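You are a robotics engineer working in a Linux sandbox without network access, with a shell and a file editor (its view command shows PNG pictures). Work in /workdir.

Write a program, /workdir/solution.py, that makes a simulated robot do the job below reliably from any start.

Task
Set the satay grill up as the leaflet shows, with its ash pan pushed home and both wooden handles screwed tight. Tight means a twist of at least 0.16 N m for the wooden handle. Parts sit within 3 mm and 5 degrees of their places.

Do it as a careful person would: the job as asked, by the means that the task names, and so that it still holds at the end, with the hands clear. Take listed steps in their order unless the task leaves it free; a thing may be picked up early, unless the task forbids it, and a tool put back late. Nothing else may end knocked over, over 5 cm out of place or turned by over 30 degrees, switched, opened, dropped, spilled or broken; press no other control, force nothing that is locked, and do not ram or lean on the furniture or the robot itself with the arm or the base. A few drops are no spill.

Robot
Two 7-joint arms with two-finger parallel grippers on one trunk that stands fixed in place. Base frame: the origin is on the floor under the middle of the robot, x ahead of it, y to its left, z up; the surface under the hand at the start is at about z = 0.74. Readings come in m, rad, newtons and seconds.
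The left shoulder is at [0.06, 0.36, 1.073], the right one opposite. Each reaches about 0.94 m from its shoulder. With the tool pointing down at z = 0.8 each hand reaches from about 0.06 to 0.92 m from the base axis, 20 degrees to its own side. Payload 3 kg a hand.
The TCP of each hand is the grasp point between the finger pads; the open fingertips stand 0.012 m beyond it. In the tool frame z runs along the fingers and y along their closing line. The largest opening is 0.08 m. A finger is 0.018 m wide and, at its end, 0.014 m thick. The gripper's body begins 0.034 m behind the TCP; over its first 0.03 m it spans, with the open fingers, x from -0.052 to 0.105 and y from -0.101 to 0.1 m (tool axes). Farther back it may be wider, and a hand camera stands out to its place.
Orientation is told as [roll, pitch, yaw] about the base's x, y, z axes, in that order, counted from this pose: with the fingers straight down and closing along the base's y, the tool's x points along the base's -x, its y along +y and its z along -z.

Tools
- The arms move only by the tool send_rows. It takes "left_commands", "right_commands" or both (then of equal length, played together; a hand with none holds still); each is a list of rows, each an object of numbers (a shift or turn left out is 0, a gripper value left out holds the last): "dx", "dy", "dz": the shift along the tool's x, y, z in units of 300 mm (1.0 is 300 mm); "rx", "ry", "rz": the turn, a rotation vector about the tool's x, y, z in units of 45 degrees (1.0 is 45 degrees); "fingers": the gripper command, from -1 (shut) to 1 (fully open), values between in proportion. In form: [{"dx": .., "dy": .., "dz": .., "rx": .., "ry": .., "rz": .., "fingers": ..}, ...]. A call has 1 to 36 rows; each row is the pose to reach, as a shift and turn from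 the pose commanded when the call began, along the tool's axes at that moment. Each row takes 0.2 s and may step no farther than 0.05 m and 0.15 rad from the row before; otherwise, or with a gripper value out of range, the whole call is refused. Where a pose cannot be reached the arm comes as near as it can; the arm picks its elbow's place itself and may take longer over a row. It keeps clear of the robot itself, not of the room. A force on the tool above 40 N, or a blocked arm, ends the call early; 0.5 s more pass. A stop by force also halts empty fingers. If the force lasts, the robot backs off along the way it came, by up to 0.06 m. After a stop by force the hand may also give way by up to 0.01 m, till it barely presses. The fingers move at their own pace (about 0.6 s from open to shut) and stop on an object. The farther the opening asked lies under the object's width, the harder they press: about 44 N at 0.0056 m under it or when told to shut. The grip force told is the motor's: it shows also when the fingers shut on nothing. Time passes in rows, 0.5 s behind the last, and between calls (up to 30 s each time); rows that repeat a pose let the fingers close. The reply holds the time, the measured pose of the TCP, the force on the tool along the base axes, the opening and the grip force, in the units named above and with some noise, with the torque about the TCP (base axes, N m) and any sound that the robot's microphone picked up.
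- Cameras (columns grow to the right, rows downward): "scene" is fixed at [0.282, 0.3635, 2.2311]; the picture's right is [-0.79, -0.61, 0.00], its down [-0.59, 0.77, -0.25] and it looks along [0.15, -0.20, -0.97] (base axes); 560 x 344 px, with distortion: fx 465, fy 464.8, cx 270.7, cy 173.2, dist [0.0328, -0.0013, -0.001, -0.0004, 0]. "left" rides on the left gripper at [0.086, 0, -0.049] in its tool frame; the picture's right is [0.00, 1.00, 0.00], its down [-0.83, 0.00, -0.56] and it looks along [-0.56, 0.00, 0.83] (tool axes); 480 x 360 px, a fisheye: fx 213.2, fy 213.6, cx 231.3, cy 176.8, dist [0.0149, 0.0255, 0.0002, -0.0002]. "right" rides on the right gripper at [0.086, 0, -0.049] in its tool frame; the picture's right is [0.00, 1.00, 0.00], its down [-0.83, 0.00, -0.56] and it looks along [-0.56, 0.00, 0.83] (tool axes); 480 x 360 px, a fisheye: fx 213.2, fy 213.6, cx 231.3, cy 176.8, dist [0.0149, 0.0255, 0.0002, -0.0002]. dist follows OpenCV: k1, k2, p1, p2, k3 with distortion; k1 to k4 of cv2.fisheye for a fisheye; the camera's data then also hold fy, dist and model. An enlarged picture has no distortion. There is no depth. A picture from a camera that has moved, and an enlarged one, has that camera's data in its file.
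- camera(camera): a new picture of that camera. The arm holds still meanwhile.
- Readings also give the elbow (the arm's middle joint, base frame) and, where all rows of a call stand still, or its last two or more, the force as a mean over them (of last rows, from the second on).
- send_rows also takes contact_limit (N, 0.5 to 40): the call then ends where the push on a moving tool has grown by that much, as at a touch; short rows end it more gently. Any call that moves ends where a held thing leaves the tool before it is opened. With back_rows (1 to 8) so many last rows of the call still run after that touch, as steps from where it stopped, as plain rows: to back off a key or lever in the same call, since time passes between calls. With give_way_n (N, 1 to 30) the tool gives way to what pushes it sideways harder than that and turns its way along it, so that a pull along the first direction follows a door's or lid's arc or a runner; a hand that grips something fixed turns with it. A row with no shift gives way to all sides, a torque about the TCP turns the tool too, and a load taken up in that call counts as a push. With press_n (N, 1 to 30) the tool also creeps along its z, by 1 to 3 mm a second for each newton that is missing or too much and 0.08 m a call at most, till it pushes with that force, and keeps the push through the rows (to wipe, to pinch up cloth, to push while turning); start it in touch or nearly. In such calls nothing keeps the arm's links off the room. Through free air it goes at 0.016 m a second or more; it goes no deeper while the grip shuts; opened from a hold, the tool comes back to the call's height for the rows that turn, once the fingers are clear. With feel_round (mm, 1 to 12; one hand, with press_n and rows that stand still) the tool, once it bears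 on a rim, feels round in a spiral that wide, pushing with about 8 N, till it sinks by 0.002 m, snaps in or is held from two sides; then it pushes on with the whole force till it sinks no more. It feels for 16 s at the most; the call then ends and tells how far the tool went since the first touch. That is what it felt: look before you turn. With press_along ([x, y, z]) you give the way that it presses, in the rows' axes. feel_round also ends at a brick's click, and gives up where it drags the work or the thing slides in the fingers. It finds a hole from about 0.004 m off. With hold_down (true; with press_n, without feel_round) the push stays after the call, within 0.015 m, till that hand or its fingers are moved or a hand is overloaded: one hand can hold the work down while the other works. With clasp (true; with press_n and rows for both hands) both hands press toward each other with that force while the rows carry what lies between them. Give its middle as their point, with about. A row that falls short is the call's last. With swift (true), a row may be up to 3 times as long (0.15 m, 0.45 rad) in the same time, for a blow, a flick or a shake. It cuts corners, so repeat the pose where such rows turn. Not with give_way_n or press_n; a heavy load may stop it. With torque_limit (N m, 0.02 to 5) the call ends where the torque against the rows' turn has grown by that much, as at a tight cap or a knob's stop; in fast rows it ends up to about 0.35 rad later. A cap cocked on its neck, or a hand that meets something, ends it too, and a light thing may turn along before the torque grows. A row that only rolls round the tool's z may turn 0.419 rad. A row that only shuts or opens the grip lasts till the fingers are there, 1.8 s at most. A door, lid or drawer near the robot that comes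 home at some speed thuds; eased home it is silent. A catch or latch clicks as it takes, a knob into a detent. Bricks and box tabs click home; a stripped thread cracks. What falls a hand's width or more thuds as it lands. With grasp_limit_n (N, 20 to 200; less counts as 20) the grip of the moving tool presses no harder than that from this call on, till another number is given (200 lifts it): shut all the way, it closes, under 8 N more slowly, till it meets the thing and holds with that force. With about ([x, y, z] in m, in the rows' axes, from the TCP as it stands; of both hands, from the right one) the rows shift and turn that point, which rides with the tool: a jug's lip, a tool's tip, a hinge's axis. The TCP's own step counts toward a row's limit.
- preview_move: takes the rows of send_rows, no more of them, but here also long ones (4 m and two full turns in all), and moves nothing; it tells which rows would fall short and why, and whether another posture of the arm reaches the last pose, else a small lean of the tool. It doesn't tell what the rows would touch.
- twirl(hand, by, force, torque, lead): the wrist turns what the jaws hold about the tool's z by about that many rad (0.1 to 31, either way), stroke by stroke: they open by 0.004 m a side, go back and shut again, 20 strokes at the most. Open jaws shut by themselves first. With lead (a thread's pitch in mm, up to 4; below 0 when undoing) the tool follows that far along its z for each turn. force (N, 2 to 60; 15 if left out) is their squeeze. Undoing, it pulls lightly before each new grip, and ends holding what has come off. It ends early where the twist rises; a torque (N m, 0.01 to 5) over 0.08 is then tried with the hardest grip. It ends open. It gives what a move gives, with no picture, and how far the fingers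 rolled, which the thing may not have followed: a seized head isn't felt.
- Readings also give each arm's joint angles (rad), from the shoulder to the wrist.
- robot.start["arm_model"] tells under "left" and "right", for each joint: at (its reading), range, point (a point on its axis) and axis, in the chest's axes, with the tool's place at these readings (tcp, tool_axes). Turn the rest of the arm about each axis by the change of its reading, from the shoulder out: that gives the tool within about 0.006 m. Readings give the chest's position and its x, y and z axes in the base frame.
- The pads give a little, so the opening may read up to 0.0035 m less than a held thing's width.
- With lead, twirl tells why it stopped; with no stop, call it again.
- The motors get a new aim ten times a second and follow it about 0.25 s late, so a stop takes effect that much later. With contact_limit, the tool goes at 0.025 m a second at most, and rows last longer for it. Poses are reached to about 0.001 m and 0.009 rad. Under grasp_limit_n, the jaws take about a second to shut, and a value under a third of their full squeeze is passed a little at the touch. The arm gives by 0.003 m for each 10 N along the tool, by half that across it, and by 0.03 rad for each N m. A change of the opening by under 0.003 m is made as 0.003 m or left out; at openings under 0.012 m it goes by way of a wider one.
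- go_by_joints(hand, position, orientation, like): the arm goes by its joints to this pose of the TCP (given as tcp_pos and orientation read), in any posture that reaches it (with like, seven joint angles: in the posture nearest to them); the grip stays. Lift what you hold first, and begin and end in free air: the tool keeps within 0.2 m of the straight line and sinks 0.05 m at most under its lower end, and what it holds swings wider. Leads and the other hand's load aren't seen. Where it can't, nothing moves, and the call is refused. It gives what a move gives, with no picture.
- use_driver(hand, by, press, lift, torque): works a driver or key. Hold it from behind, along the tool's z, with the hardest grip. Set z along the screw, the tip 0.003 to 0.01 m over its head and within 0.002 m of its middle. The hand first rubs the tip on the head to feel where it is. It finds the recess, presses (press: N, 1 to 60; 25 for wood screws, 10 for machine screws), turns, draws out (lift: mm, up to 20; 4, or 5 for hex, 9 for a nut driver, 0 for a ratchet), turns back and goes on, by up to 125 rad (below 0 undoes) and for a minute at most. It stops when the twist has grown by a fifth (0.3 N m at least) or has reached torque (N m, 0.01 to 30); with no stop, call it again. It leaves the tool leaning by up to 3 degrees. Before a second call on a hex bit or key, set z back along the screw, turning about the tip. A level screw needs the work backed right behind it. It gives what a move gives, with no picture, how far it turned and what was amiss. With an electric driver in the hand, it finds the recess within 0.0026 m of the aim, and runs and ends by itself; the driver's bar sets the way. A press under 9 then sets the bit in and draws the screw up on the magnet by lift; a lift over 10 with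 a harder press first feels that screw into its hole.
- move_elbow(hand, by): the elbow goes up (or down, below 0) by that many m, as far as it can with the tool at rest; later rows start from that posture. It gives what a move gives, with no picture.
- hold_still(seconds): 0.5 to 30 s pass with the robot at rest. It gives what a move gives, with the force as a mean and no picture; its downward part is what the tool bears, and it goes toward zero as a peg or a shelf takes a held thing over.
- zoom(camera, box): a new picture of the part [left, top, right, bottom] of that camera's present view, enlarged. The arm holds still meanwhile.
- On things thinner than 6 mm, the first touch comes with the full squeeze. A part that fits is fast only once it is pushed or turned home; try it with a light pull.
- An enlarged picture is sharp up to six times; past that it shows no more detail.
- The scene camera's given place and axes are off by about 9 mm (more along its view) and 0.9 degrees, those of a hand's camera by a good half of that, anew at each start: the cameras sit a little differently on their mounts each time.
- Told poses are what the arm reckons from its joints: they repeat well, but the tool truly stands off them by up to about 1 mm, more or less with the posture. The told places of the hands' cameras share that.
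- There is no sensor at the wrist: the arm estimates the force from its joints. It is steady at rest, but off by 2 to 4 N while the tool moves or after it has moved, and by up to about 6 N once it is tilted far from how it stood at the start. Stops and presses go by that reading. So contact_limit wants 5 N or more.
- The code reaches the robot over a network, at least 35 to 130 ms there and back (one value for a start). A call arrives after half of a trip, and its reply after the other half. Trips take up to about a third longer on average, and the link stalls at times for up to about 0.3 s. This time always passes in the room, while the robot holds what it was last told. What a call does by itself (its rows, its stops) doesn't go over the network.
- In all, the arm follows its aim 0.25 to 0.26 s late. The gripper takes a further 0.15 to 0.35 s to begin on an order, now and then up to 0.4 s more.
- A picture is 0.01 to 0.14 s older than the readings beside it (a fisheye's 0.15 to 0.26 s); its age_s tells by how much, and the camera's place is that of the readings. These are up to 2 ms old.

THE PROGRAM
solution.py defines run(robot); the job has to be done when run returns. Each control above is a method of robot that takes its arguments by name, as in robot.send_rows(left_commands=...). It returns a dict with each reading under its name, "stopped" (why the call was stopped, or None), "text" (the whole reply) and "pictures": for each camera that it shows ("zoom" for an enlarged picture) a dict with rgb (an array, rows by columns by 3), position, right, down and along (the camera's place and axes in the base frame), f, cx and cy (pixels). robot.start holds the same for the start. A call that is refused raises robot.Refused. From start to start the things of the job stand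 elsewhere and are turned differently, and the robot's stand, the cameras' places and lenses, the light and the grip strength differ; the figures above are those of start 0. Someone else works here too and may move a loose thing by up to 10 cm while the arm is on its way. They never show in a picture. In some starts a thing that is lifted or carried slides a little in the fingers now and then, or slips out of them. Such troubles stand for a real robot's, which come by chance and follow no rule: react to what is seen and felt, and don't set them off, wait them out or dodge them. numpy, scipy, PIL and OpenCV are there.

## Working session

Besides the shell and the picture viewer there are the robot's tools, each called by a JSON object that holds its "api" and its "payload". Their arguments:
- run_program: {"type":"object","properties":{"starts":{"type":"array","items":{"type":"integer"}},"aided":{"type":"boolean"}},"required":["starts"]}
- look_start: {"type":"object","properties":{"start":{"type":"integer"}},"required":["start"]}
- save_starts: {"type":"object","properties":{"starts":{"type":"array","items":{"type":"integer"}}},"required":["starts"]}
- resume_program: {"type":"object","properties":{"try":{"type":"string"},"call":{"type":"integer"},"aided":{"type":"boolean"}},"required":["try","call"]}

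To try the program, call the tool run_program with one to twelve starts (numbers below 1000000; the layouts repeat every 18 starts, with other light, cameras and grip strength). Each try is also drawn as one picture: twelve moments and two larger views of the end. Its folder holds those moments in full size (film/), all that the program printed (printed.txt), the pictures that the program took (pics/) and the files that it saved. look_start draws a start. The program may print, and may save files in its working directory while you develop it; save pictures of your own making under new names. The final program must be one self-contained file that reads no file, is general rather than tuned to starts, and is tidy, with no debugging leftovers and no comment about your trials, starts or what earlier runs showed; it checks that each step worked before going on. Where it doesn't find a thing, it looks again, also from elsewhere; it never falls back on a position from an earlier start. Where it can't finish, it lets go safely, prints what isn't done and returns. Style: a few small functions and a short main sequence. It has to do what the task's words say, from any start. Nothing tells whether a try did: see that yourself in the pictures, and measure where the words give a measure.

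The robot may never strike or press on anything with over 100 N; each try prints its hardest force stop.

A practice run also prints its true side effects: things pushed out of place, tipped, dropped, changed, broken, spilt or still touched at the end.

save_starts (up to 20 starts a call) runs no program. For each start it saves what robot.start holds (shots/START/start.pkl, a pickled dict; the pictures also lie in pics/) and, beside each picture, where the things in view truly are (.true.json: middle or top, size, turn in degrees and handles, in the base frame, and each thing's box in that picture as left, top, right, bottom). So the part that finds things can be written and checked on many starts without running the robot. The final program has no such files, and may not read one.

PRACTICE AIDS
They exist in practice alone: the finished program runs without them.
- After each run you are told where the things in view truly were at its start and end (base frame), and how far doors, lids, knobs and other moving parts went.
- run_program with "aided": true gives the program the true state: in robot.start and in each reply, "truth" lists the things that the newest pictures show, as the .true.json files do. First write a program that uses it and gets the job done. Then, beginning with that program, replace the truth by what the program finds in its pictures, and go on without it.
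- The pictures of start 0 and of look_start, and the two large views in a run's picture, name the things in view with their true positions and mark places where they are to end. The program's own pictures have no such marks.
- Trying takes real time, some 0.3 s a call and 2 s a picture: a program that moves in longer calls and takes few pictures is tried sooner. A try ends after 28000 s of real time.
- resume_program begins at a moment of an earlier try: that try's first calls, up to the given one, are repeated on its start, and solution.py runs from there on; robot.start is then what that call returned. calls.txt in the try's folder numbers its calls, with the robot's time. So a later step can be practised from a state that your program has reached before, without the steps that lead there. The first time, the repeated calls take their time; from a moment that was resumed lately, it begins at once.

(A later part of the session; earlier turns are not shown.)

```bash
cd /workdir && cat src/c_*.py src/d_*.py
```

```text
# ---------------------------------------------------------------- pictures

GAMMA = 2.2
FAR = 9


class View:
    """A picture from an arm's camera, and the hand that may hide things in it."""

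    def __init__(self, picture, arm):
        self.picture, self.arm, self.told = picture, arm, camera_pose(picture)
        self.hand, self.correction = (arm.hand, arm.pose), np.eye(4)
        self.image = cv2.GaussianBlur((picture["rgb"].astype(np.float32) + 25) ** GAMMA, (0, 0), 0.7)
        self.grain = np.median(steps_in(np.log(self.image))) + 0.01

    @property
    def pose(self):
        return self.correction @ self.told @ self.arm.mount_error

    def pixels(self, points):
        return project(self.picture, points)

    def trace(self, shape, pose, shown):
        """The pixels of some of a shape's edge points (pose: camera frame), and the edges' directions there."""
        pixels, ahead = (self.pixels(apply(pose, points.astype(pose.dtype)[shown]))
                         for points in (shape.points, shape.points + 0.5 * MM * shape.tangents))
        return pixels, unit(ahead - pixels)

    def inside(self, pixels):
        height, width = self.image.shape[:2]
        framed = ((pixels > 3) & (pixels < (width - 4, height - 4))).all(-1)
        return framed & (norm(pixels - (self.picture["cx"], self.picture["cy"]), axis=-1) < 1.12 * self.picture["f"])

    def sample(self, image, pixels):
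        pixels = pixels.astype(np.float32)
        return cv2.remap(image, pixels, None, cv2.INTER_LINEAR, borderMode=cv2.BORDER_REPLICATE)

    def hidden(self, points, blocks):
        """Whether each point (camera frame) lies behind one of the given shapes."""
        result = np.zeros(len(points), bool)
        for shape, pose in blocks:
            into = inv(pose) @ self.pose
            result |= shape.hides(apply(into, points), into[:3, 3], 1 * MM)
        return result

    def depths(self, shape, pose, reach):
        """How far off the shape is at each pixel, grown by about that much."""
        points, image = apply(inv(self.pose) @ pose, shape.cloud), np.full(self.image.shape[:2], FAR, np.float32)
        points = points[np.argsort(-norm(points, axis=1))]
        points = points[points[:, 2] > 0.025]
        for (u, v), depth in zip(self.pixels(points).round().astype(int), norm(points, axis=1)):
            cv2.circle(image, (u, v), round(reach * self.picture["f"] / depth), depth, -1)
        return image


def camera_pose(picture):
    pose = shift(*picture["position"])
    axes = np.c_[picture["right"], picture["down"], picture["along"]]
    pose[:3, :3] = Rotation.from_matrix(axes).as_matrix()
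    return pose


def project(picture, points):
    """The pixels of points that are given in the camera's frame, in a fisheye or an enlarged picture."""
    angle = np.arctan2(norm(points[..., :2], axis=-1, keepdims=True), points[..., 2:])
    if "dist" in picture:
        radius = angle * (1 + sum(k * angle ** (2 * i + 2) for i, k in enumerate(picture["dist"])))
    else:
        radius = np.tan(angle.clip(max=1.5))
    return unit(points[..., :2]) * radius * (picture["f"], picture.get("fy", picture["f"])) + (picture["cx"], picture["cy"])


def steps_in(colours):
    return norm(colours[:, 2:] - colours[:, :-2], axis=2)


def edges_across(view, pixels, along, reach):
    """The edges on a line across each pixel: their ratings from 0 to 1 and their exact offsets."""
    line = pixels[:, None] + np.arange(-reach - 1, reach + 2)[:, None] * along[:, None, ::-1] * (1, -1)
    colours = sum(view.sample(view.image, line + k * along[:, None]) for k in (-2, 0, 2))
    step, contrast = steps_in(colours), steps_in(np.log(colours)) / view.grain
    left, right = np.roll(step, 1, 1), np.roll(step, -1, 1)
    peak = (step > left) & (step >= right)
    peak[:, [0, -1]] = False
    offsets = np.where(peak, (right - left) / (2 * (2 * step - left - right) + 1e-6), 0)
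    return peak * contrast ** 2 / (contrast ** 2 + 14), offsets + np.arange(-reach, reach + 1)


def measure(shape, view, placing, blocks, x, reach):
    """For each edge point that shows: the edges across it, and how many pixels it moves
    across per unit of each unknown."""
    pose = placing(x, view)
    shown = shape.outline(inv(pose)[:3, 3])
    shown = shown[view.inside(view.pixels(apply(pose, shape.points[shown])))]
    shown = shown[~view.hidden(apply(pose, shape.points[shown]), blocks)]
    if not len(shown):
        return np.zeros((0, 2 * reach + 1)), np.zeros((0, 2 * reach + 1)), np.zeros((0, len(x)))
    points, (pixels, along) = shape.points[shown], view.trace(shape, pose, shown)
    moves = [view.pixels(apply(placing(x + step, view), points)) - pixels for step in np.eye(len(x)) * 0.01]
    return *edges_across(view, pixels, along, reach), (moves * along[:, ::-1] * (1, -1)).sum(-1).T / 0.01


def search_edges(peaks, slopes):
    """A shrinking random search for the change of the unknowns that meets the most edges."""
    random, size, reach = np.random.default_rng(0), slopes.shape[1], peaks.shape[1] // 2
    mean, spread = np.zeros(size), np.eye(size)
    rows = np.arange(len(peaks))
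    for _ in range(10):
        width = np.sqrt(((slopes @ spread) * slopes).sum(1).mean())
        smooth = gaussian_filter1d(peaks, max(0.7, width / 6), axis=1, mode="constant")
        tries = np.vstack([mean, random.multivariate_normal(mean, spread, 500)])
        columns = np.clip((tries @ slopes.T).round().astype(int) + reach, 0, 2 * reach)
        best = tries[np.argsort(-smooth[rows, columns].mean(1))[:25]]
        mean, spread = best[:8].mean(0), 0.7 * np.cov(best.T) + 0.2 * spread
    return mean


def fit(sights, size):
    """Fits shapes to the edges in pictures. A sight is a shape, a view, placing(x, view) and what
    may hide the shape. The placing is the shape's pose in the camera's frame for unknowns x, each
    expected within about 1. Gives x and the share of the edges that were found."""
    x, share = np.zeros(size), 0.0
    for reach, width in [(60, None), (6, 2.0), (5, 1.2), (4, 0.8), (4, 0.8)]:
        peaks, offsets, slopes = map(np.vstack, zip(*(measure(*sight, x, reach) for sight in sights)))
        if len(peaks) < 12:
            return x, 0.0
        if width is None:
            few = slice(None, None, 1 + len(peaks) // 1200)
            x = search_edges(peaks[few], slopes[few])
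            continue
        change = np.zeros(size)
        for _ in range(6):
            weights = peaks * np.exp(-0.5 * ((offsets - (slopes @ change)[:, None]) / width) ** 2)
            normal = slopes.T @ (slopes * weights.sum(1)[:, None]) + 4 * np.eye(size)
            change = np.linalg.solve(normal, slopes.T @ (weights * offsets).sum(1) - 4 * x)
        x, share = x + change, (weights.max(1) > 0.25).mean()
    return x, share


def fit_pose(shape, pose, views, axes, spread, blocks=()):
    """Fits a pose that may be off by about the spread: mm along and degrees about the axes."""
    free = np.diag(spread * MM_AND_DEG)[np.array(spread) > 0]

    def moved(x):
        return axes @ nudge(x @ free) @ inv(axes) @ pose

    def placing(x, view):
        return inv(view.pose) @ moved(x)

    x, share = fit([(shape, view, placing, [view.hand, *blocks]) for view in views], len(free))
    return moved(x), share


# ---------------------------------------------------------------- finding things

TABLE = 0.74
CELL = 3 * MM
CORNER = np.array([0.15, -0.85])
CELLS = CORNER + CELL * np.indices((360, 620)).transpose(1, 2, 0)
PIT = 200
MARGINS = (2, 5, 9, 14)
CROWDING = np.array([np.inf, 3, 1, 0.3, 0])
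SEEN, GLIMPSED = 0.45, 0.25


@dataclass(eq=False)
class Thing:
    """A thing and its pose; seat is its place in the grill's frame once it is fitted."""
    kind: Kind
    pose: np.ndarray
    seat: np.ndarray = None

    @property
    def body(self):
        return self.kind.shape, self.pose

    @property
    def middle(self):
        return apply(self.pose, self.kind.shape.middle)[0]


def on_table(pose):
    return flat(*pose[:2, 3], TABLE, yaw_of(pose))


def ramp(values, start, end):
    return np.clip((values - start) / (end - start), 0, 1)


def plane_at(height, cells=CELLS):
    return np.dstack([cells, np.full(cells.shape[:2], TABLE + height * MM)])


def colours_in(view):
    """How much each pixel looks like each stuff, judged against the table's own colour."""
    light = np.log(cv2.GaussianBlur(view.picture["rgb"].astype(np.float32), (0, 0), 0.8) + 8)
    tint = light - light[..., 1:2] * np.float32([1, 0, 1])
    if view.arm.table_tint is None:
        pixels = view.pixels(apply(inv(view.pose), plane_at(0)[110:240:3, 110:490:3]))
        view.arm.table_tint = np.median(view.sample(tint, pixels)[view.inside(pixels)], 0)
    red, bright, blue = (tint - view.arm.table_tint).transpose(2, 0, 1)
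    colours = {"table": ramp(blue, 0.22, 0.1) * ramp(abs(red), 0.16, 0.08),
               "wood": ramp(red + blue / 4, 0.09, 0.17) * ramp(red, -0.02, 0.06),
               "blue": ramp(blue - red, 0.75, 0.95) * ramp(blue, 0.45, 0.6)}
    colours["metal"] = 1 - sum(colours.values()).clip(max=1)
    colours["dark"] = colours["metal"] * ramp(bright, -0.6, -1.0)
    colours["any"] = 1 - colours["table"]
    return colours


def footprint(shape, pose):
    """The cells that the shape covers, in a square with the pose's place in its middle."""
    half = int(norm(apply(pose, shape.cloud)[:, :2], axis=1).max() / CELL) + 6
    image = np.zeros((8 * half + 4, 8 * half + 4), np.float32)
    for solid in shape.solids:
        corners = (apply(pose, solid)[:, 1::-1] / CELL + half + 0.5) * 4
        cv2.fillConvexPoly(image, cv2.convexHull(corners.astype(np.int32)), 1)
    return cv2.resize(image, None, fx=0.25, fy=0.25, interpolation=cv2.INTER_AREA)


def disc(radius):
    return cv2.getStructuringElement(cv2.MORPH_ELLIPSE, (2 * radius + 1, 2 * radius + 1))


def values_at(grid, points, step=CELL):
    cells = ((points[..., :2] - CORNER) / step).astype(int)
    return grid.take(np.ravel_multi_index(cells.T, grid.shape, mode="clip")).T


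class Relief:
    """The heights of things on a millimetre grid, grown by several margins."""

    def __init__(self, things, heaps):
        heights = np.full(3 * np.array(heaps.shape), -PIT, np.int16)
        solids = [apply(thing.pose, solid) for thing in things for solid in thing.kind.shape.solids]
        for solid in sorted(solids, key=lambda solid: solid[:, 2].max()):
            corners = ((solid[:, :2] - CORNER) / MM).round().astype(np.int32)[:, ::-1]
            cv2.fillConvexPoly(heights, cv2.convexHull(corners), round((solid[:, 2].max() - TABLE) / MM))
        heights = np.maximum(heights, heaps.astype(np.int16).repeat(3, 0).repeat(3, 1))
        self.floors = []
        for margin, more in zip(MARGINS, np.diff(MARGINS, prepend=0)):
            heights = cv2.dilate(heights, disc(more))
            self.floors.append(heights + np.where(heights > 0, margin, 3).astype(np.int16))

    def crowding(self, cloud, poses, over=0.0):
        """How much speaks against each pose of the points; without end where they would touch."""
        poses = (shift(*-CORNER, over - TABLE) @ np.reshape(poses, (-1, 4, 4)) / MM).astype(np.float32)
        result = np.zeros(len(poses))
        for i, pose in enumerate(poses):
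            x, y, z = pose[:3, :3] @ cloud.T.astype(np.float32) + pose[:3, 3:]
            cells = np.ravel_multi_index((x.astype(int), y.astype(int)), self.floors[0].shape, mode="clip")
            result[i] = CROWDING[sum((z >= floor.take(cells)).all() for floor in self.floors)]
        return result

    def dropped(self, cloud, poses):
        """The poses, each lowered or raised till the points just bear on something."""
        points = apply(poses, cloud)
        floors = values_at(self.floors[0], points, MM) - MARGINS[0]
        poses[:, 2, 3] += (TABLE + floors * MM - points[..., 2]).max(1)
        return poses


def scattered(shape, poses, random, slide, tilt, yaw):
    """Each pose shifted and turned about the shape's middle at random, by about that much."""
    noise = random.normal(size=(len(poses), 6)) * np.c_[slide, slide, slide, tilt, tilt, yaw]
    turns = Rotation.from_rotvec(noise[:, 3:] * (0, 0, 1)) * Rotation.from_rotvec(noise[:, 3:] * (1, 1, 0))
    moved = poses.copy()
    moved[:, :3, :3] = turns.as_matrix() @ poses[:, :3, :3]
    moved[:, :3, 3] += noise[:, :3] + (poses - moved)[:, :3, :3] @ shape.middle
    return moved


@cache
def outlines(shape):
    """Directions all round a shape, and some of the edge points that show from each."""
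    directions = Rotation.create_group("I").apply(unit(np.array([0.13, 0.31, 0.94])))
    shown = [shape.outline(shape.middle + 0.4 * direction) for direction in directions]
    return directions, np.array([some[np.linspace(0, len(some) - 1, 48).astype(int)] for some in shown])


class Clues:
    """What a view shows beside the things that are struck out: colours, edges, and how far it is free.
    An edge is a vector at twice its angle, so that it does not matter which of its sides is brighter."""

    def __init__(self, view):
        self.view, self.colours = view, colours_in(view)
        self.free = FAR * view.inside(np.indices(view.image.shape[1::-1]).T).astype(np.float32, order="C")
        light = np.log(view.image) / np.float32(4 * view.grain)
        squares = ((cv2.Sobel(light, -1, 1, 0) + 1j * cv2.Sobel(light, -1, 0, 1)) ** 2).sum(2)
        self.edges = np.dstack([squares.real, squares.imag]) / (abs(squares)[..., None] + 14)
        self.strike(*view.hand, [], 8 * MM)

    def strike(self, shape, pose, blocks, reach=4 * MM):
        placed = inv(self.view.pose) @ pose
        shown = shape.outline(inv(placed)[:3, 3])
        shown = shown[~self.view.hidden(apply(placed, shape.points[shown]), blocks)]
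        pixels, along = self.view.trace(shape, placed, shown)
        cv2.polylines(self.edges, np.stack([pixels - along, pixels + along], 1).round().astype(np.int32), False, 0, 3)
        self.free = np.minimum(self.free, self.view.depths(shape, pose, reach))

    def match(self, kind, poses, blur):
        """How well the view agrees with a thing at each of the poses."""
        view, shape, placed = self.view, kind.shape, (inv(self.view.pose) @ poses).astype(np.float32)
        directions, shown = outlines(shape)
        shown = shown[((inv(placed)[:, :3, 3] - shape.middle) @ directions.T).argmax(1)]
        pixels, along = view.trace(shape, placed, shown)
        seen = norm(apply(placed, shape.points[shown]), axis=2) < view.sample(self.free, pixels) + 8 * MM
        x, y = np.moveaxis(along, 2, 0)
        edges = dot(view.sample(cv2.GaussianBlur(self.edges, (0, 0), blur), pixels), np.dstack([y * y - x * x, -2 * x * y]))
        stuff = view.sample(self.colours[kind.colour], 0.7 * pixels + 0.3 * pixels.mean(1, keepdims=True))
        return (seen * edges[..., 0]).mean(1) * (0.1 + (seen * stuff).sum(1) / (seen.sum(1) + 1))


class Overview:
    """The table as many views show it. What is known is struck out, and earlier heaps are left aside."""

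    def __init__(self, views, heaps):
        self.views, self.clues, self.known = views, [Clues(view) for view in views], []
        bare = cv2.erode((self.level(0, "table")[0] > 0.6).astype(np.uint8), disc(2))
        patches = cv2.findContours(bare, cv2.RETR_EXTERNAL, cv2.CHAIN_APPROX_SIMPLE)[0]
        outline = np.vstack([patch for patch in patches if cv2.contourArea(patch) > max(map(cv2.contourArea, patches)) / 6])
        self.top = cv2.fillConvexPoly(0 * bare, cv2.boxPoints(cv2.minAreaRect(outline)).astype(np.int32), 1)
        self.open = cv2.erode(self.top * (heaps == 0), disc(2), borderValue=0)

    def strike(self, *things):
        self.known += things
        for thing, clues in product(things, self.clues):
            clues.strike(*thing.body, [other.body for other in things if other is not thing])

    def level(self, height, *colours):
        """For each cell at that height: the share of the views that show each colour there."""
        points, sums = plane_at(height), 0
        for view, clues in zip(self.views, self.clues):
            near, mask = apply(inv(view.pose), points).astype(np.float32), np.float32(clues.free == FAR)
            layers = np.dstack([mask * clues.colours[colour] for colour in colours] + [mask])
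            weight = ramp(norm(near, axis=-1, keepdims=True), 0.85, 0.35) ** 2
            sums = sums + weight * view.sample(layers, view.pixels(near))
        return ((sums[..., :-1] + 0.01) / (sums[..., -1:] + 0.02)).astype(np.float32).transpose(2, 0, 1)

    def match(self, kind, poses, blur=1):
        """How well the five most telling views agree with a thing at each of the poses."""
        points = apply(poses, kind.shape.sketch[::4])
        clear = (values_at(self.open, points) * (points[..., 2] > TABLE - 4 * MM)).mean(1)
        return clear * np.sort([clues.match(kind, poses, blur) for clues in self.clues], 0)[-5:].mean(0).clip(0)

    def guesses(self, kind, count):
        """For each way to rest: where the footprint best matches the kind's colour, with table round it."""
        stuff, table = self.level(kind.height, kind.colour, "table")
        stuff, table = stuff ** 3 * self.open, np.maximum(1 - (1 - table) ** 3, 1 - self.top)
        for rest in kind.rests:
            poses = [turn(z=yaw * DEG) @ rest for yaw in range(0, kind.period_on(rest), 3)]
            scores = []
            for pose in poses:
                inner = footprint(kind.shape, pose)
                rim = cv2.dilate(inner, disc(4)) - cv2.dilate(inner, disc(1))
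                scores.append(cv2.filter2D(stuff, -1, inner / inner.sum()) * cv2.filter2D(table, -1, rim / rim.sum()))
            best, which = np.max(scores, 0), np.argmax(scores, 0)
            for _ in range(count):
                i, j = np.unravel_index(best.argmax(), best.shape)
                yield shift(*CELLS[i, j], TABLE) @ poses[which[i, j]], best[i, j]
                cv2.circle(best, (j, i), 25 if kind is GRILL else 7, 0, -1)

    def accept(self, kind, fits, least):
        """Strikes out the best of the fits, if it is rated that well."""
        ratings = [share * self.match(kind, pose[None])[0] ** 0.5 for pose, share in fits]
        if max(ratings, default=0) > least:
            pose = fits[np.argmax(ratings)][0]
            if kind is POT:
                pose = max(pose, pose @ MOUTH @ turn(x=PI), key=self.hollowness)
            self.strike(Thing(kind, kind.upright(pose)))

    def hollowness(self, pot):
        """How dark the pot's mouth shows. Its outline alone is the same from both ends."""
        weights, darks = [], []
        for view, clues in zip(self.views, self.clues):
            mouth = inv(view.pose) @ pot @ MOUTH
            pixel = view.pixels(mouth[None, None, :3, 3])
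            shown = view.sample(clues.free, pixel).item() > norm(mouth[:3, 3])
            weights.append(shown * max(0, -unit(mouth[:3, 3]) @ mouth[:3, 2]) ** 2)
            darks.append(1 / view.sample(view.image, pixel).sum() ** 0.5)
        return np.dot(weights, darks) / (sum(weights) + 0.05)

    def find_on_table(self, kind, least=0.4):
        fits = []
        for pose, score in self.guesses(kind, 3):
            for guess in (pose, reversed_end_for_end(kind, pose))[:1 + (kind.period_on(pose) == 360)]:
                fitted, share = fit_resting(kind, guess, self.views, self.known)
                fits.append((fitted, share * score ** 0.5))
        self.accept(kind, fits, least)

    def find_shield_in_block(self):
        blocks = [thing.body for thing in self.known]
        self.accept(SHIELD, [fit_pose(SHIELD.shape, pose @ place(0, 0, 8), self.views, pose, (15, 1, 0, 0, 0, 0.5), blocks)
                             for shape, pose in blocks if shape is BLOCK.shape], 0.3)

    def candidates(self, kind, hints):
        """Drops the shape in many ways round the hints, and breeds the poses that match best."""
        random, shape, count = np.random.default_rng(), kind.shape, 30000
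        starts = [*hints, *(on_table(hint) @ rest for hint in hints for rest in kind.rests)]
        sizes = np.exp(random.uniform(np.log([5 * MM, DEG, 2 * DEG]), np.log([0.12, 1.6, 2]), (count, 3)))
        poses = scattered(shape, random.choice(starts, count), random, *sizes.T)
        poses = np.vstack([hints, Relief(self.known, 0 * self.open).dropped(shape.sketch, poses)])
        scores = self.match(kind, poses, 3)
        for kept, size, blur in [(400, 10, 3), (200, 7, 2.5), (100, 6, 2), (50, 4, 1.5), (25, 3, 1), (10, 2, 1)]:
            sizes = np.tile(np.linspace(0, size * MM, 6000 // kept), kept)
            poses = poses[np.argsort(-scores)[:kept]].repeat(6000 // kept, 0)
            poses = scattered(shape, poses, random, sizes, sizes / shape.radius, sizes / shape.radius)
            scores = self.match(kind, poses, blur).reshape(kept, -1)
            poses, scores = poses.reshape(kept, -1, 4, 4)[range(kept), scores.argmax(1)], scores.max(1)
        return [*poses, *hints]

    def find_anywhere(self, kind, hints):
        """Seeks a thing in any pose, such as one that has fallen onto something."""
        hints, blocks = hints + [guess for guess, _ in self.guesses(kind, 1)], [thing.body for thing in self.known]
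        self.accept(kind, [fit_freely(kind, pose, self.views, blocks, 2) for pose in self.candidates(kind, hints)], 0.15)

    def heaps(self):
        """Heights (mm) to keep over the other things on the table. They may rise toward the back;
        the widest one, the leaflet, does so steeply. In front of the table the hands may go lower."""
        table = self.level(0, "table")[0]
        doubtful, covered = (cv2.morphologyEx(self.top * (table < limit), cv2.MORPH_OPEN, disc(3)) for limit in (0.55, 0.25))
        labels = cv2.connectedComponents(doubtful)[1] * covered
        outlines = [cv2.convexHull(cv2.findNonZero(np.uint8(labels == label))) for label in np.unique(labels)[1:]]
        heights = np.zeros(table.shape)
        for rank, outline in enumerate(sorted(outlines, key=lambda outline: -np.ptp(outline[..., 0]))):
            inside = cv2.fillConvexPoly(0 * covered, outline, 1)
            depth = inside.cumsum(0) * CELL / MM
            heights = np.maximum(heights, inside * (25 + 0.4 * depth if rank else 12 + 2 * depth))
        grown = cv2.dilate(self.top, disc(3))
        return heights.clip(max=280) - PIT * (grown.cumsum(0) == 0) * grown.any(0)


def reversed_end_for_end(kind, pose):
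    pivot = shift(*apply(pose, kind.shape.cloud).mean(0))
    return pivot @ turn(z=PI) @ inv(pivot) @ pose


def fit_resting(kind, pose, views, others, slack=4):
    """Fits a thing that keeps its height and may be off by some millimetres."""
    spread = (slack, slack, 0, 0, 0, (kind.period_on(pose) > 1) * min(8, slack * MM / kind.shape.radius / DEG))
    axes = shift(*apply(pose, kind.shape.middle)[0])
    return fit_pose(kind.shape, pose, views, axes, spread, [other.body for other in others])


def fit_freely(kind, pose, views, blocks, slack):
    """Fits a thing that may be off by about that many millimetres, in any direction."""
    degrees = min(2 * slack, slack * MM / kind.shape.radius / DEG)
    spread = (slack, slack, slack, degrees, degrees, degrees * (kind.spin > 30))
    return fit_pose(kind.shape, pose, views, pose @ shift(*kind.shape.middle), spread, blocks)


def calibrate(views, grill):
    """Fits the grill and the open fingertips together with how each camera sits on its hand."""
    arms = list(dict.fromkeys(view.arm for view in views))
    spreads = np.array([(4, 4, 1, 0, 0, 1.5)] + [(3.5, 3.5, 6, 0.35, 0.35, 0.35)] * len(arms)) * MM_AND_DEG

    def poses(x):
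        return [nudge(twist) for twist in x.reshape(-1, 6) * spreads]

    def tool_placing(x, view):
        return inv(view.arm.mount @ poses(x)[1 + arms.index(view.arm)])

    def grill_placing(x, view):
        return inv(view.told @ poses(x)[1 + arms.index(view.arm)]) @ grill @ poses(x)[0]

    x, share = fit([(GRILL.shape, view, grill_placing, [view.hand]) for view in views]
                   + [(FINGERTIPS, view, tool_placing, []) for view in views], spreads.size)
    change, *errors = poses(x)
    return on_table(grill @ change), share, dict(zip(arms, errors))
```

```bash
cd /workdir && cat src/e_*.py src/g_*.py src/h_*.py
```

```text
# ---------------------------------------------------------------- arms

SHOULDER = np.array([0.06, 0.36, 1.073])
UPPER_ARM, FOREARM, WRIST_OFFSET, WRIST_TO_TCP = 0.3266, 0.3928, 0.088, 0.207
HAND_BALLS = np.array([(0, -60, -70), (0, 60, -70), (60, 0, -70), (0, 0, -140), (0, 0, -200), (0, 0, -260)]) * MM
BALL_RADIUS = 0.058


def angle_about(axis, a, b):
    return np.arctan2(dot(np.cross(a, b), axis), dot(a, b))


class Posture:
    """About how an arm stands at each of many tool poses, with its elbow on top: its joints,
    balls that cover it, and its slack (under 0: out of reach; 1: at ease)."""

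    def __init__(self, side, tools):
        shoulder, along, up = SHOULDER * (1, side, 1), tools[..., :3, 2], np.array([0, 0, 1])
        wrist = flange = tools[..., :3, 3] - WRIST_TO_TCP * along - shoulder
        for _ in range(5):
            span, ahead = norm(wrist, axis=-1, keepdims=True), unit(wrist * (1, 1, 0))
            rise = np.arcsin(wrist[..., 2:] / span)
            at_shoulder, at_wrist = (np.arccos(np.clip((a * a + span * span - b * b) / (2 * a * span), -1, 1))
                                     for a, b in ((UPPER_ARM, FOREARM), (FOREARM, UPPER_ARM)))
            pitch, across = rise - at_wrist - 0.212, np.cross(up, ahead)
            forearm = np.cos(pitch) * ahead + np.sin(pitch) * up
            hinge = np.cross(forearm, along) + 0.8 * (across - dot(across, along) * along)
            out = np.cross(along, unit(hinge))
            wrist = flange - WRIST_OFFSET * out
        roll, bend = angle_about(forearm, across, hinge), angle_about(unit(hinge), forearm, along)
        twist = (side * angle_about(-along, out, -tools[..., :3, 0]) + 1.25 * PI) % (2 * PI) - PI
        self.joints = np.concatenate([
            -side * np.arctan2(ahead[..., 1:2], ahead[..., :1]), 1.315 - rise - at_shoulder, 0 * span,
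            0.467 + at_shoulder + at_wrist, -side * roll, bend, twist - PI / 4], -1)
        self.slack = np.concatenate([
            (0.706 - span) / 0.03, (2.2 - abs(roll)) / 0.6, (bend + 0.45) / 0.3, (2.75 - abs(twist)) / 0.5,
            (norm(hinge, axis=-1, keepdims=True) - 0.3) / 0.3], -1).min(-1).clip(max=1)
        elbow = UPPER_ARM * (np.cos(rise + at_shoulder) * ahead + np.sin(rise + at_shoulder) * up)
        links = np.stack([shoulder + elbow + t * (wrist - elbow) for t in np.linspace(0, 1, 7)], -2)
        self.span = span[..., 0]
        self.balls = np.concatenate([links, apply(tools, HAND_BALLS)], -2)
        self.wrist = links[..., -1:, :] + 0.07 * np.stack([-forearm, 0 * wrist, unit(hinge), -unit(hinge)], -2)

    def ease(self, relief, moved=np.eye(4)):
        """The slack, or less where the wrist or the end of the forearm comes down near something."""
        points = apply(moved, self.wrist)[..., None, :] + BALL_RADIUS * unit(box((-2, 0, 2), (-2, 0, 2), (-1, -3)))
        room = (points[..., 2] - TABLE - values_at(relief.floors[-1], points, MM) * MM).min((-1, -2))
        return np.minimum(self.slack, room / 0.03)


def apart(balls, others):
    """How far one arm stays from the other."""
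    return norm(balls[..., None, :] - others[..., None, :, :], axis=-1).min((-1, -2)) - 2 * BALL_RADIUS


def straight(a, b, step=0.035, swing=0.11):
    distance, angle = gap(a, b)
    return between(a, b, int(max(distance / step, angle / swing)) + 1)


def sweep(a, b, long_way=False):
    """Poses on the straight way from a to b that turn about the vertical and lean evenly."""
    ends = []
    for pose in (a, b):
        w, x, y, z = Rotation.from_matrix((pose @ DOWN)[:3, :3]).as_quat(scalar_first=True)
        yaw = 2 * np.arctan2(z, w)
        ends.append(np.r_[pose[:3, 3], yaw, twist_of(turn(z=-yaw) @ pose @ DOWN)[3:5]])
    change = ends[1] - ends[0]
    change[3] = (change[3] + PI) % (2 * PI) - PI
    change[3] -= long_way * np.sign(change[3]) * 2 * PI
    count = int(max(norm(change[:3]) / 0.035, norm(change[3:]) / 0.11)) + 1
    steps = (ends[0] + change * i / count for i in range(1, count + 1))
    return [flat(*step[:4]) @ turn(*step[4:]) @ DOWN for step in steps]


def row(move):
    twist = twist_of(move) / ([0.3] * 3 + [PI / 4] * 3)
    return dict(zip(("dx", "dy", "dz", "rx", "ry", "rz"), map(float, twist)))


class Link:
    """The robot's controls, with its newest readings."""

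    def __init__(self, robot):
        self.robot, self.readings = robot, dict(robot.start)

    def call(self, control, **arguments):
        try:
            reply = getattr(self.robot, control)(**arguments)
        except self.robot.Refused as refusal:
            raise Trouble(f"the robot refused {control}: {refusal}") from None
        self.readings.update(reply)
        return reply

    def drive(self, paths, opening=None, **options):
        """Leads each arm through its poses. Tells why the move was stopped, if it was."""
        fingers = {} if opening is None else {"fingers": opening / 0.04 - 1}
        paths = {arm: [*path, path[-1]] for arm, path in paths.items()}
        for first in range(0, max(map(len, paths.values())), 36):
            commands = {f"{arm.name}_commands": [row(inv(arm.pose) @ pose) | fingers for pose in path[first:first + 36]]
                        for arm, path in paths.items()}
            stopped = self.call("send_rows", **commands, **options)["stopped"]
            if stopped:
                return stopped
        return None


class Arm:
    """One arm with its gripper and its camera."""

    def __init__(self, link, name, side):
        self.link, self.name, self.side = link, name, side
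        self.parked = flat(0.48, 0.03 + side * 0.6, 1.04, -side * 1.15) @ DOWN @ turn(y=-0.35)
        self.parked_balls = self.posture(self.parked).balls
        self.picture = link.readings["pictures"][name]
        self.mount, self.mount_error = inv(self.pose) @ camera_pose(self.picture), np.eye(4)
        self.table_tint = None
        self.load = None        # the thing between the fingers
        self.held = None        # ... its pose in the tool's frame
        self.taken_at = None    # ... and where it was picked up
        self.mishaps = []       # the poses at which a step went wrong

    def reading(self, key):
        return self.link.readings[f"{self.name}_{key}"]

    @property
    def pose(self):
        pose = shift(*self.reading("tcp_pos"))
        pose[:3, :3] = Rotation.from_euler("xyz", self.reading("orientation")).as_matrix()
        return pose @ DOWN

    @property
    def hand(self):
        return hand_shape(2 * round(self.reading("opening") / (2 * MM)))

    @property
    def cloud(self):
        """Points on the hand and on its load, in the tool's frame."""
        load = [apply(self.held, self.load.kind.shape.cloud)] if self.load else []
        return np.vstack([self.hand.cloud, *load])

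    @property
    def balls(self):
        return self.posture(self.pose).balls

    def posture(self, tools):
        return Posture(self.side, np.asarray(tools))

    def look(self):
        return View(self.link.call("camera", camera=self.name)["pictures"][self.name], self)

    def zoom(self, points):
        """An enlarged picture of the points."""
        pixels = project(self.picture, apply(inv(self.pose @ self.mount), points))
        middle, half = (pixels.min(0) + pixels.max(0)) / 2, np.clip(np.ptp(pixels, axis=0).max() / 2, 40, 170)
        middle = middle.clip(half, np.array(self.picture["rgb"].shape[1::-1]) - half)
        frame = [round(edge) for edge in (*middle - half, *middle + half)]
        return View(self.link.call("zoom", camera=self.name, box=frame)["pictures"]["zoom"], self)

    def follow(self, path, opening=None, **options):
        stopped = self.link.drive({self: path}, opening, **options)
        distance, angle = gap(self.pose, path[-1])
        if stopped or distance > 0.012 or angle > 0.06:
            raise Trouble(f"the {self.name} hand did not get where it was sent ({stopped})")

    def settle(self, target):
        """Goes straight to a near pose and takes out what is left of the error."""
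        for _ in range(3):
            self.follow(straight(self.pose, target, 0.015), contact_limit=15)
            distance, angle = gap(self.pose, target)
            if distance < 0.6 * MM and angle < 0.35 * DEG:
                return

    def feel(self, target, within):
        """Goes slowly toward a pose till it is there or touches; tells whether it came within that many mm.
        The force reading is rough, so it tries twice. Without a touch, a stretched arm may lag a little more."""
        for _ in range(2):
            touched = self.link.drive({self: straight(self.pose, target, 0.004)}, contact_limit=10)
            if gap(self.pose, target)[0] < (within if touched else within + 2) * MM:
                return True
        return False

    def lift_elbow(self):
        if self.balls[0, 2] - self.reading("elbow")[2] > 0.025:
            self.link.call("move_elbow", hand=self.name, by=0.2)

    def untwist(self):
        """Brings the joints back, if the shoulder has turned over. The hand has to be in free air."""
        joints = self.posture(self.pose).joints
        if abs(joints - self.reading("joint angles")).max() > 1.5:
            self.link.call("go_by_joints", hand=self.name, position=self.reading("tcp_pos"),
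                           orientation=self.reading("orientation"), like=joints.tolist())

    def grip(self, opening):
        self.link.call("send_rows", **{f"{self.name}_commands": [{"fingers": opening / 0.04 - 1}]})

    def close_on(self, grasp):
        """Shuts the fingers; tells whether they hold something of the grasp's width."""
        self.grip(0)
        return max(0.6, grasp.width - 6) < self.reading("opening") / MM < grasp.width + 3


# ---------------------------------------------------------------- looking and travelling

LOOKOUTS = [(0.52, 0.12, 1.05, 0), (0.62, -0.08, 1.03, 55), (0.73, 0.06, 1.03, -180), (0.73, 0.42, 1.05, -90),
            (0.5, 0.52, 1.08, 0)]
SEARCH_ORDER = [GRATE, PAN, LOG, POT, LID, HANDLE, BAR, SHIELD]
WORK_SPACE = box((-215, 215), (-115, 60), (20, 150)) * MM


def travel(world, arm, target):
    """Takes the hand and its load to a pose, if need be by way of its parking place."""
    relief, other = world.relief(arm.load), world.other_arm(arm).balls
    lowest = 0.06 if arm.load else 0.15
    for stops in ([target], [arm.parked, target]):
        ways = [find_way(arm, a, b, relief, arm.cloud, other, lowest) for a, b in zip([arm.pose, *stops], stops)]
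        if all(ways):
            arm.follow(sum(ways, []))
            return arm.lift_elbow()
    raise Trouble(f"the {arm.name} hand has no clear way")


def park(world, *arms):
    for arm in arms:
        if gap(arm.pose, arm.parked)[0] > 0.01:
            travel(world, arm, arm.parked)
        arm.untwist()
        if arm.reading("opening") < 0.075:
            arm.grip(0.08)


def look_round(world):
    """Pictures of the whole table, each time from somewhat other places."""
    views, aside = [], shift(*next(world.variations))
    park(world, *world.arms)
    for arm in world.arms:
        for x, y, z, yaw in LOOKOUTS:
            travel(world, arm, aside @ flat(x, arm.side * y, z, arm.side * yaw * DEG) @ DOWN)
            views.append(arm.look())
        park(world, arm)
        views.append(arm.look())
    return views


def find_grill(world, views):
    """Finds the grill; the first time, it also serves to calibrate the cameras."""
    guesses = [guess for guess, _ in Overview(views, world.heaps).guesses(GRILL, 3)]
    guesses += [reversed_end_for_end(GRILL, guesses[0])] + [on_table(grill.pose) for grill in world.all(GRILL)]
    if world.things:
        pose, share = max((fit_resting(GRILL, guess, views, []) for guess in guesses), key=lambda fit: fit[1])
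    else:
        fits = [calibrate(views, guess) for guess in guesses]
        fits.append(calibrate(views, max(fits, key=lambda fit: fit[1])[0]))
        pose, share, errors = max(fits, key=lambda fit: fit[1])
        for arm in world.arms:
            arm.mount_error = errors[arm]
    if share < SEEN:
        raise Trouble("the grill was not found")
    world.things = world.things or [Thing(GRILL, pose)]
    world.put_grill(pose)


def missing(things):
    return [kind for kind in SEARCH_ORDER for _ in kind.seats[sum(thing.kind is kind for thing in things):]]


def take_stock(world, views):
    """Finds everything anew. What does not rest on the table is sought round where it last was."""
    find_grill(world, views)
    overview = Overview(views, world.heaps)
    overview.strike(*world.whole_grill())
    for kind in missing(overview.known):
        overview.find_on_table(kind)
    overview.find_on_table(BLOCK, 0.2)
    if SHIELD in missing(overview.known):
        overview.find_shield_in_block()
    for kind in missing(overview.known):
        overview.find_anywhere(kind, world.hints(kind))
    if lost := missing(overview.known):
        raise Trouble(f"a {lost[0].name} was not found")
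    world.things = overview.known
    check_fitted(world, views)
    world.heaps, world.top = overview.heaps(), overview.top


def check_fitted(world, views):
    """Looks whether the fitted things are still in their places. Those low in the grill may be hidden."""
    for thing in world.whole_grill()[1:]:
        (_, kept), (pose, share) = (fit_freely(thing.kind, thing.pose, views, world.blocks(thing), slack) for slack in (0.6, 2))
        gone = max(kept, share) < GLIMPSED and thing.kind in (BAR, SHIELD, POT, LID)
        if gone or (share > max(0.62, kept + 0.12) and not near(thing.kind, pose, thing.pose, 4, 5)):
            thing.seat = None
            raise Trouble(f"the {thing.kind.name} has left its place")


def refit(world, thing, views, slack=2):
    """Corrects the pose of a loose thing that should still be about where it was."""
    pose, share = fit_resting(thing.kind, thing.pose, views, world.others(thing), slack)
    if share < GLIMPSED:
        raise Trouble(f"the {thing.kind.name} is no longer where it was")
    if thing is world.grill:
        world.put_grill(pose)
    else:
        thing.pose = pose


def fit_grill(world, view, slack):
    level = on_table(world.grill.pose)
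    spread = (slack, slack, 1.2, 0.2, 0.2, slack / 4)
    return fit_pose(GRILL.shape, level, [view], level @ place(0, 0, 70), spread, world.blocks(world.grill))


def look_at_grill(world, arm):
    """Refits the grill. Gives the arm's own view of it and one from the other arm that agrees with that."""
    own, side = arm.look(), world.other_arm(arm).zoom(apply(world.grill.pose, WORK_SPACE))
    from_side, share = fit_grill(world, side, 3)
    if share < SEEN:
        raise Trouble("the grill is no longer where it was")
    world.put_grill(from_side)
    pose, share = fit_grill(world, own, 1.5)
    if share > GLIMPSED:
        world.put_grill(pose)
        side.correction = pose @ inv(from_side)
    return [own, side]


def refit_load(world, arm, views):
    """Sees how the load lies between the fingers."""
    thing = arm.load
    as_before, slid = (fit_pose(thing.kind.shape, arm.pose @ arm.held, views, arm.pose, spread, world.blocks(thing))
                       for spread in ((1.2, 0.5, 1, 0.3, 1, 0.3), (6, 0.6, 4, 0.5, 5, 0.3)))
    pose, share = slid if slid[1] > as_before[1] + 0.05 else as_before
    sunk = (inv(arm.pose) @ pose @ inv(arm.held))[2, 3]
    if share > GLIMPSED:
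        thing.pose, arm.held = pose, inv(arm.pose) @ pose
    if share <= GLIMPSED or sunk > 0.012:
        raise Trouble(f"the {thing.kind.name} does not lie well in the fingers")


def near(kind, pose, other, millimetres, degrees):
    distance, angle = gap(pose @ shift(*kind.shape.middle), other @ shift(*kind.shape.middle))
    return distance < millimetres * MM and angle < degrees * DEG


def check_seated(world, thing, views):
    """Looks whether a fitted thing is in its place. If it shows elsewhere, it is loose again."""
    pose, share = fit_freely(thing.kind, thing.pose, views, world.blocks(thing), 1.5)
    if share > SEEN and near(thing.kind, pose, thing.pose, 2.7, 4.5):
        return
    other, more = fit_freely(thing.kind, thing.pose, views, world.blocks(thing), 6)
    pose, share = (other, more) if more > share + 0.05 else (pose, share)
    if share < GLIMPSED:
        thing.seat = None
        raise Trouble(f"the {thing.kind.name} is not in its place")
    if not near(thing.kind, pose, thing.pose, 2.7, 4.5):
        thing.pose, thing.seat = pose, None


# ---------------------------------------------------------------- picking up and putting down

def pick(world, move):
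    thing, arm, grasp = move.thing, move.arm, move.grasp
    thing.pose = move.start
    park(world, world.other_arm(arm))
    arm.grip(grasp.opening * MM)
    travel(world, arm, before(thing.pose @ grasp.taking, 0.06))
    refit(world, thing, [arm.look()])
    arm.settle(before(thing.pose @ grasp.taking, 0.03))
    refit(world, thing, [arm.look()])
    if not arm.feel(thing.pose @ grasp.taking, 2):
        raise Trouble(f"the hand met something on its way to the {thing.kind.name}")
    if not arm.close_on(grasp):
        raise Trouble(f"the fingers missed the {thing.kind.name}")
    arm.load, arm.held, arm.taken_at = thing, inv(grasp.pose), thing.pose
    arm.follow(straight(arm.pose, shift(z=0.03) @ arm.pose, 0.007))
    refit_load(world, arm, [arm.look()])


def release(arm, opening):
    if arm.load:
        arm.load.pose, arm.load = arm.pose @ arm.held, None
    arm.grip(opening * MM)


def withdraw(arm):
    arm.follow(straight(arm.pose, HOVER @ arm.pose, 0.012))


def put_aside(world, move):
    arm, thing = move.arm, move.thing
    travel(world, arm, shift(z=0.03) @ move.end @ inv(arm.held))
    refit_load(world, arm, [arm.look()])
    arm.settle(shift(z=0.015) @ move.end @ inv(arm.held))
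    if not arm.feel(shift(z=-1 * MM) @ move.end @ inv(arm.held), 5):
        raise Trouble(f"the {thing.kind.name} could not be put down")
    release(arm, move.grasp.opening)
    thing.pose = move.end
    withdraw(arm)


def slide(world, thing, arm, tools):
    """Draws the flat shield along the table under the open fingertips."""
    park(world, world.other_arm(arm))
    arm.grip(0.08)
    travel(world, arm, HOVER @ tools[0])
    refit(world, thing, [arm.look()])
    if not arm.feel(tools[0], 3):
        raise Trouble(f"the hand met something on its way to the {thing.kind.name}")
    arm.follow(tools, press_n=7)
    thing.pose = tools[-1] @ inv(tools[0]) @ as_handled(thing).pose @ SHIELD.rests[0]
    withdraw(arm)
    refit(world, thing, [arm.look()], 10)


def line_up(world, arm, within):
    """Brings the load to a pose in the grill's frame, by sight."""
    for _ in range(4):
        refit_load(world, arm, look_at_grill(world, arm))
        close = near(arm.load.kind, arm.load.pose, world.grill.pose @ within, 2.5, 1.5)
        arm.settle(world.grill.pose @ within @ inv(arm.held))
        if close:
            return
    raise Trouble(f"the {arm.load.kind.name} could not be lined up")


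def push_home(world, arm, within):
    """Pushes the load lightly into its place and looks whether it is there."""
    kind, outward = arm.load.kind, unit(np.array(arm.load.kind.entry))
    felt_home = arm.feel(world.grill.pose @ place(*-2.5 * outward) @ within @ inv(arm.held), 3.5)
    refit_load(world, arm, look_at_grill(world, arm))
    short = (apply(inv(world.grill.pose), arm.load.middle) - apply(within, kind.shape.middle))[0] @ outward
    return short < (2 + felt_home * (kind is LOG)) * MM and near(kind, arm.load.pose, world.grill.pose @ within, 4, 4)


def feel_onto_stud(world, arm, within):
    seat = world.grill.pose @ within
    if not arm.feel(shift(z=4 * MM) @ seat @ inv(arm.held), 3):
        arm.link.call("send_rows", **{f"{arm.name}_commands": [{}] * 4}, press_n=10, feel_round=4)
    return (arm.pose @ arm.held)[2, 3] - seat[2, 3] < 7 * MM


def insert(world, arm, within):
    """Takes the load into its place. Where that fails, it backs out and aims a little differently."""
    kind = arm.load.kind
    for along, across in ((0, 0), (0, 0.7), (1.5, 0), (-1.5, 0), (0, -1), (0, 0)):
        aim = place(*np.array([along, 0, 0]) + across * np.cross(unit(np.array(kind.entry)), (1, 0, 0))) @ within
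        line_up(world, arm, place(*kind.entry) @ aim)
        outside = arm.pose
        with suppress(Trouble):
            if (feel_onto_stud if kind is HANDLE else push_home)(world, arm, aim):
                return
        arm.follow(straight(arm.pose, outside, 0.004))
    raise Trouble(f"the {kind.name} did not go into its place")


def screw_tight(arm, handle):
    arm.settle(flat(*handle.pose[:3, 3], yaw_of(handle.pose)) @ HANDLE.grasps[0].pose)
    for _ in range(3):
        if "rose to the torque" in arm.link.call("twirl", hand=arm.name, by=25, lead=1.25, torque=0.3)["text"]:
            return
    raise Trouble("the handle did not get tight")


def fit_in(world, move):
    arm, thing = move.arm, move.thing
    within = inv(world.grill.pose) @ move.end
    travel(world, arm, world.entry(move) @ inv(arm.held))
    insert(world, arm, within)
    release(arm, move.grasp.opening)
    if thing.kind is HANDLE:
        screw_tight(arm, thing)
    thing.pose, thing.seat = world.grill.pose @ within, move.seat
    withdraw(arm)
    check_seated(world, thing, look_at_grill(world, arm))


def move_both(world, changes, **options):
    return world.link.drive({arm: [change @ arm.pose for change in changes] for arm in world.arms}, **options)


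def carry_grill(world, carry):
    """Both hands take the grill and set it down elsewhere."""
    grill, hands = world.grill, list(zip(world.arms, carry.grips))
    world.put_grill(on_table(grill.pose))
    park(world, *world.arms)
    for arm, grip in hands:
        arm.grip(grip.opening * MM)
        travel(world, arm, HOVER @ grill.pose @ grip.pose)
    refit(world, grill, [arm.look() for arm in world.arms])
    for arm, grip in hands:
        arm.settle(shift(z=0.035) @ grill.pose @ grip.pose)
        if not arm.feel(grill.pose @ grip.pose, 2):
            raise Trouble("the hand met something on its way to the grill")
    if not all([arm.close_on(grip) for arm, grip in hands]):
        raise Trouble("the fingers missed the grill")
    end = on_table(carry.path[-1])
    poses = [*straight(grill.pose, carry.path[0], 0.004), *carry.path, *straight(carry.path[-1], end, 0.004)]
    if stopped := move_both(world, [pose @ inv(grill.pose) for pose in poses]):
        held = max((arm.pose @ inv(grip.pose) for arm, grip in hands), key=lambda pose: pose[2, 3])
        move_both(world, straight(shift(), shift(z=TABLE - held[2, 3]), 0.004), contact_limit=25)
        world.put_grill(on_table(held))
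        raise Trouble(f"the grill could not be carried ({stopped})")
    world.put_grill(end)
    for arm, grip in hands:
        arm.grip(grip.opening * MM)
    move_both(world, straight(shift(), HOVER, 0.012))
    refit(world, grill, [arm.look() for arm in world.arms])


def let_go(world):
    """Sets down what a hand still holds, if it can where it came from, and takes the hands up."""
    for arm in world.arms:
        if gap(arm.pose, arm.parked)[0] > 0.01:
            arm.mishaps.append(arm.pose)
        if arm.load and arm.reading("opening") > 1 * MM:
            with suppress(Trouble):
                travel(world, arm, shift(z=0.03) @ arm.taken_at @ inv(arm.held))
                refit_load(world, arm, [arm.look()])
                arm.settle(shift(z=0.022) @ arm.taken_at @ inv(arm.held))
            arm.feel(shift(z=TABLE - 2 * MM - apply(arm.pose, arm.cloud)[:, 2].min()) @ arm.pose, 5)
        elif arm.load:
            world.fallen.append(Thing(arm.load.kind, arm.pose @ arm.held))
        release(arm, np.clip(arm.reading("opening") / MM + 8, 14, 80))
    for arm in world.arms:
        with suppress(Trouble):
            arm.follow(straight(arm.pose, raised(arm.pose, TABLE + 0.19), 0.012))


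def perform(world, move):
    pick(world, move)
    (put_aside if move.seat is None else fit_in)(world, move)


def bring_grill_near(world):
    """Carries the grill to where the hands can work on it, after clearing away what it would hem in."""
    for _ in range(5):
        carries, hemmed_in = plan_grill(world)
        way = [Thing(GRILL, pose) for carry in carries for pose in carry.path[::-3]]
        move = hemmed_in and world.move_away(hemmed_in, way)
        if not move:
            break
        perform(world, move)
    for carry in carries:
        carry_grill(world, carry)


def install(world, kind):
    """Brings all things of a kind to their seats."""
    for _ in range(10):
        if not world.free_seats(kind):
            return
        if move := world.plan_move(kind):
            perform(world, move)
        elif stroke := kind is SHIELD and plan_slide(world, *world.loose(SHIELD)):
            slide(world, *world.loose(SHIELD), *stroke)
        else:
            break
    raise Trouble(f"no way was found to fit the {kind.name}")


def inspect(world):
    """With the hands clear, looks from both sides whether all that shows is still in its place."""
    park(world, *world.arms)
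    views = [arm.zoom(apply(world.grill.pose, WORK_SPACE)) for arm in world.arms]
    for view in views:
        pose, share = fit_grill(world, view, 3)
        if share < SEEN:
            raise Trouble("the grill is no longer where it was")
        view.correction = world.grill.pose @ inv(pose)
    check_fitted(world, views)


def set_up(world):
    take_stock(world, look_round(world))
    for kind in LEAFLET_ORDER:
        if kind in (HANDLE, BAR) and not world.strays():
            bring_grill_near(world)
        install(world, kind)
    inspect(world)


def run(robot):
    world = World(Link(robot))
    for _ in range(14):
        try:
            return set_up(world)
        except Trouble as trouble:
            print(trouble)
            let_go(world)
    print("not done:", ", ".join(kind.name for kind in LEAFLET_ORDER if world.free_seats(kind)) or "the last check")
```

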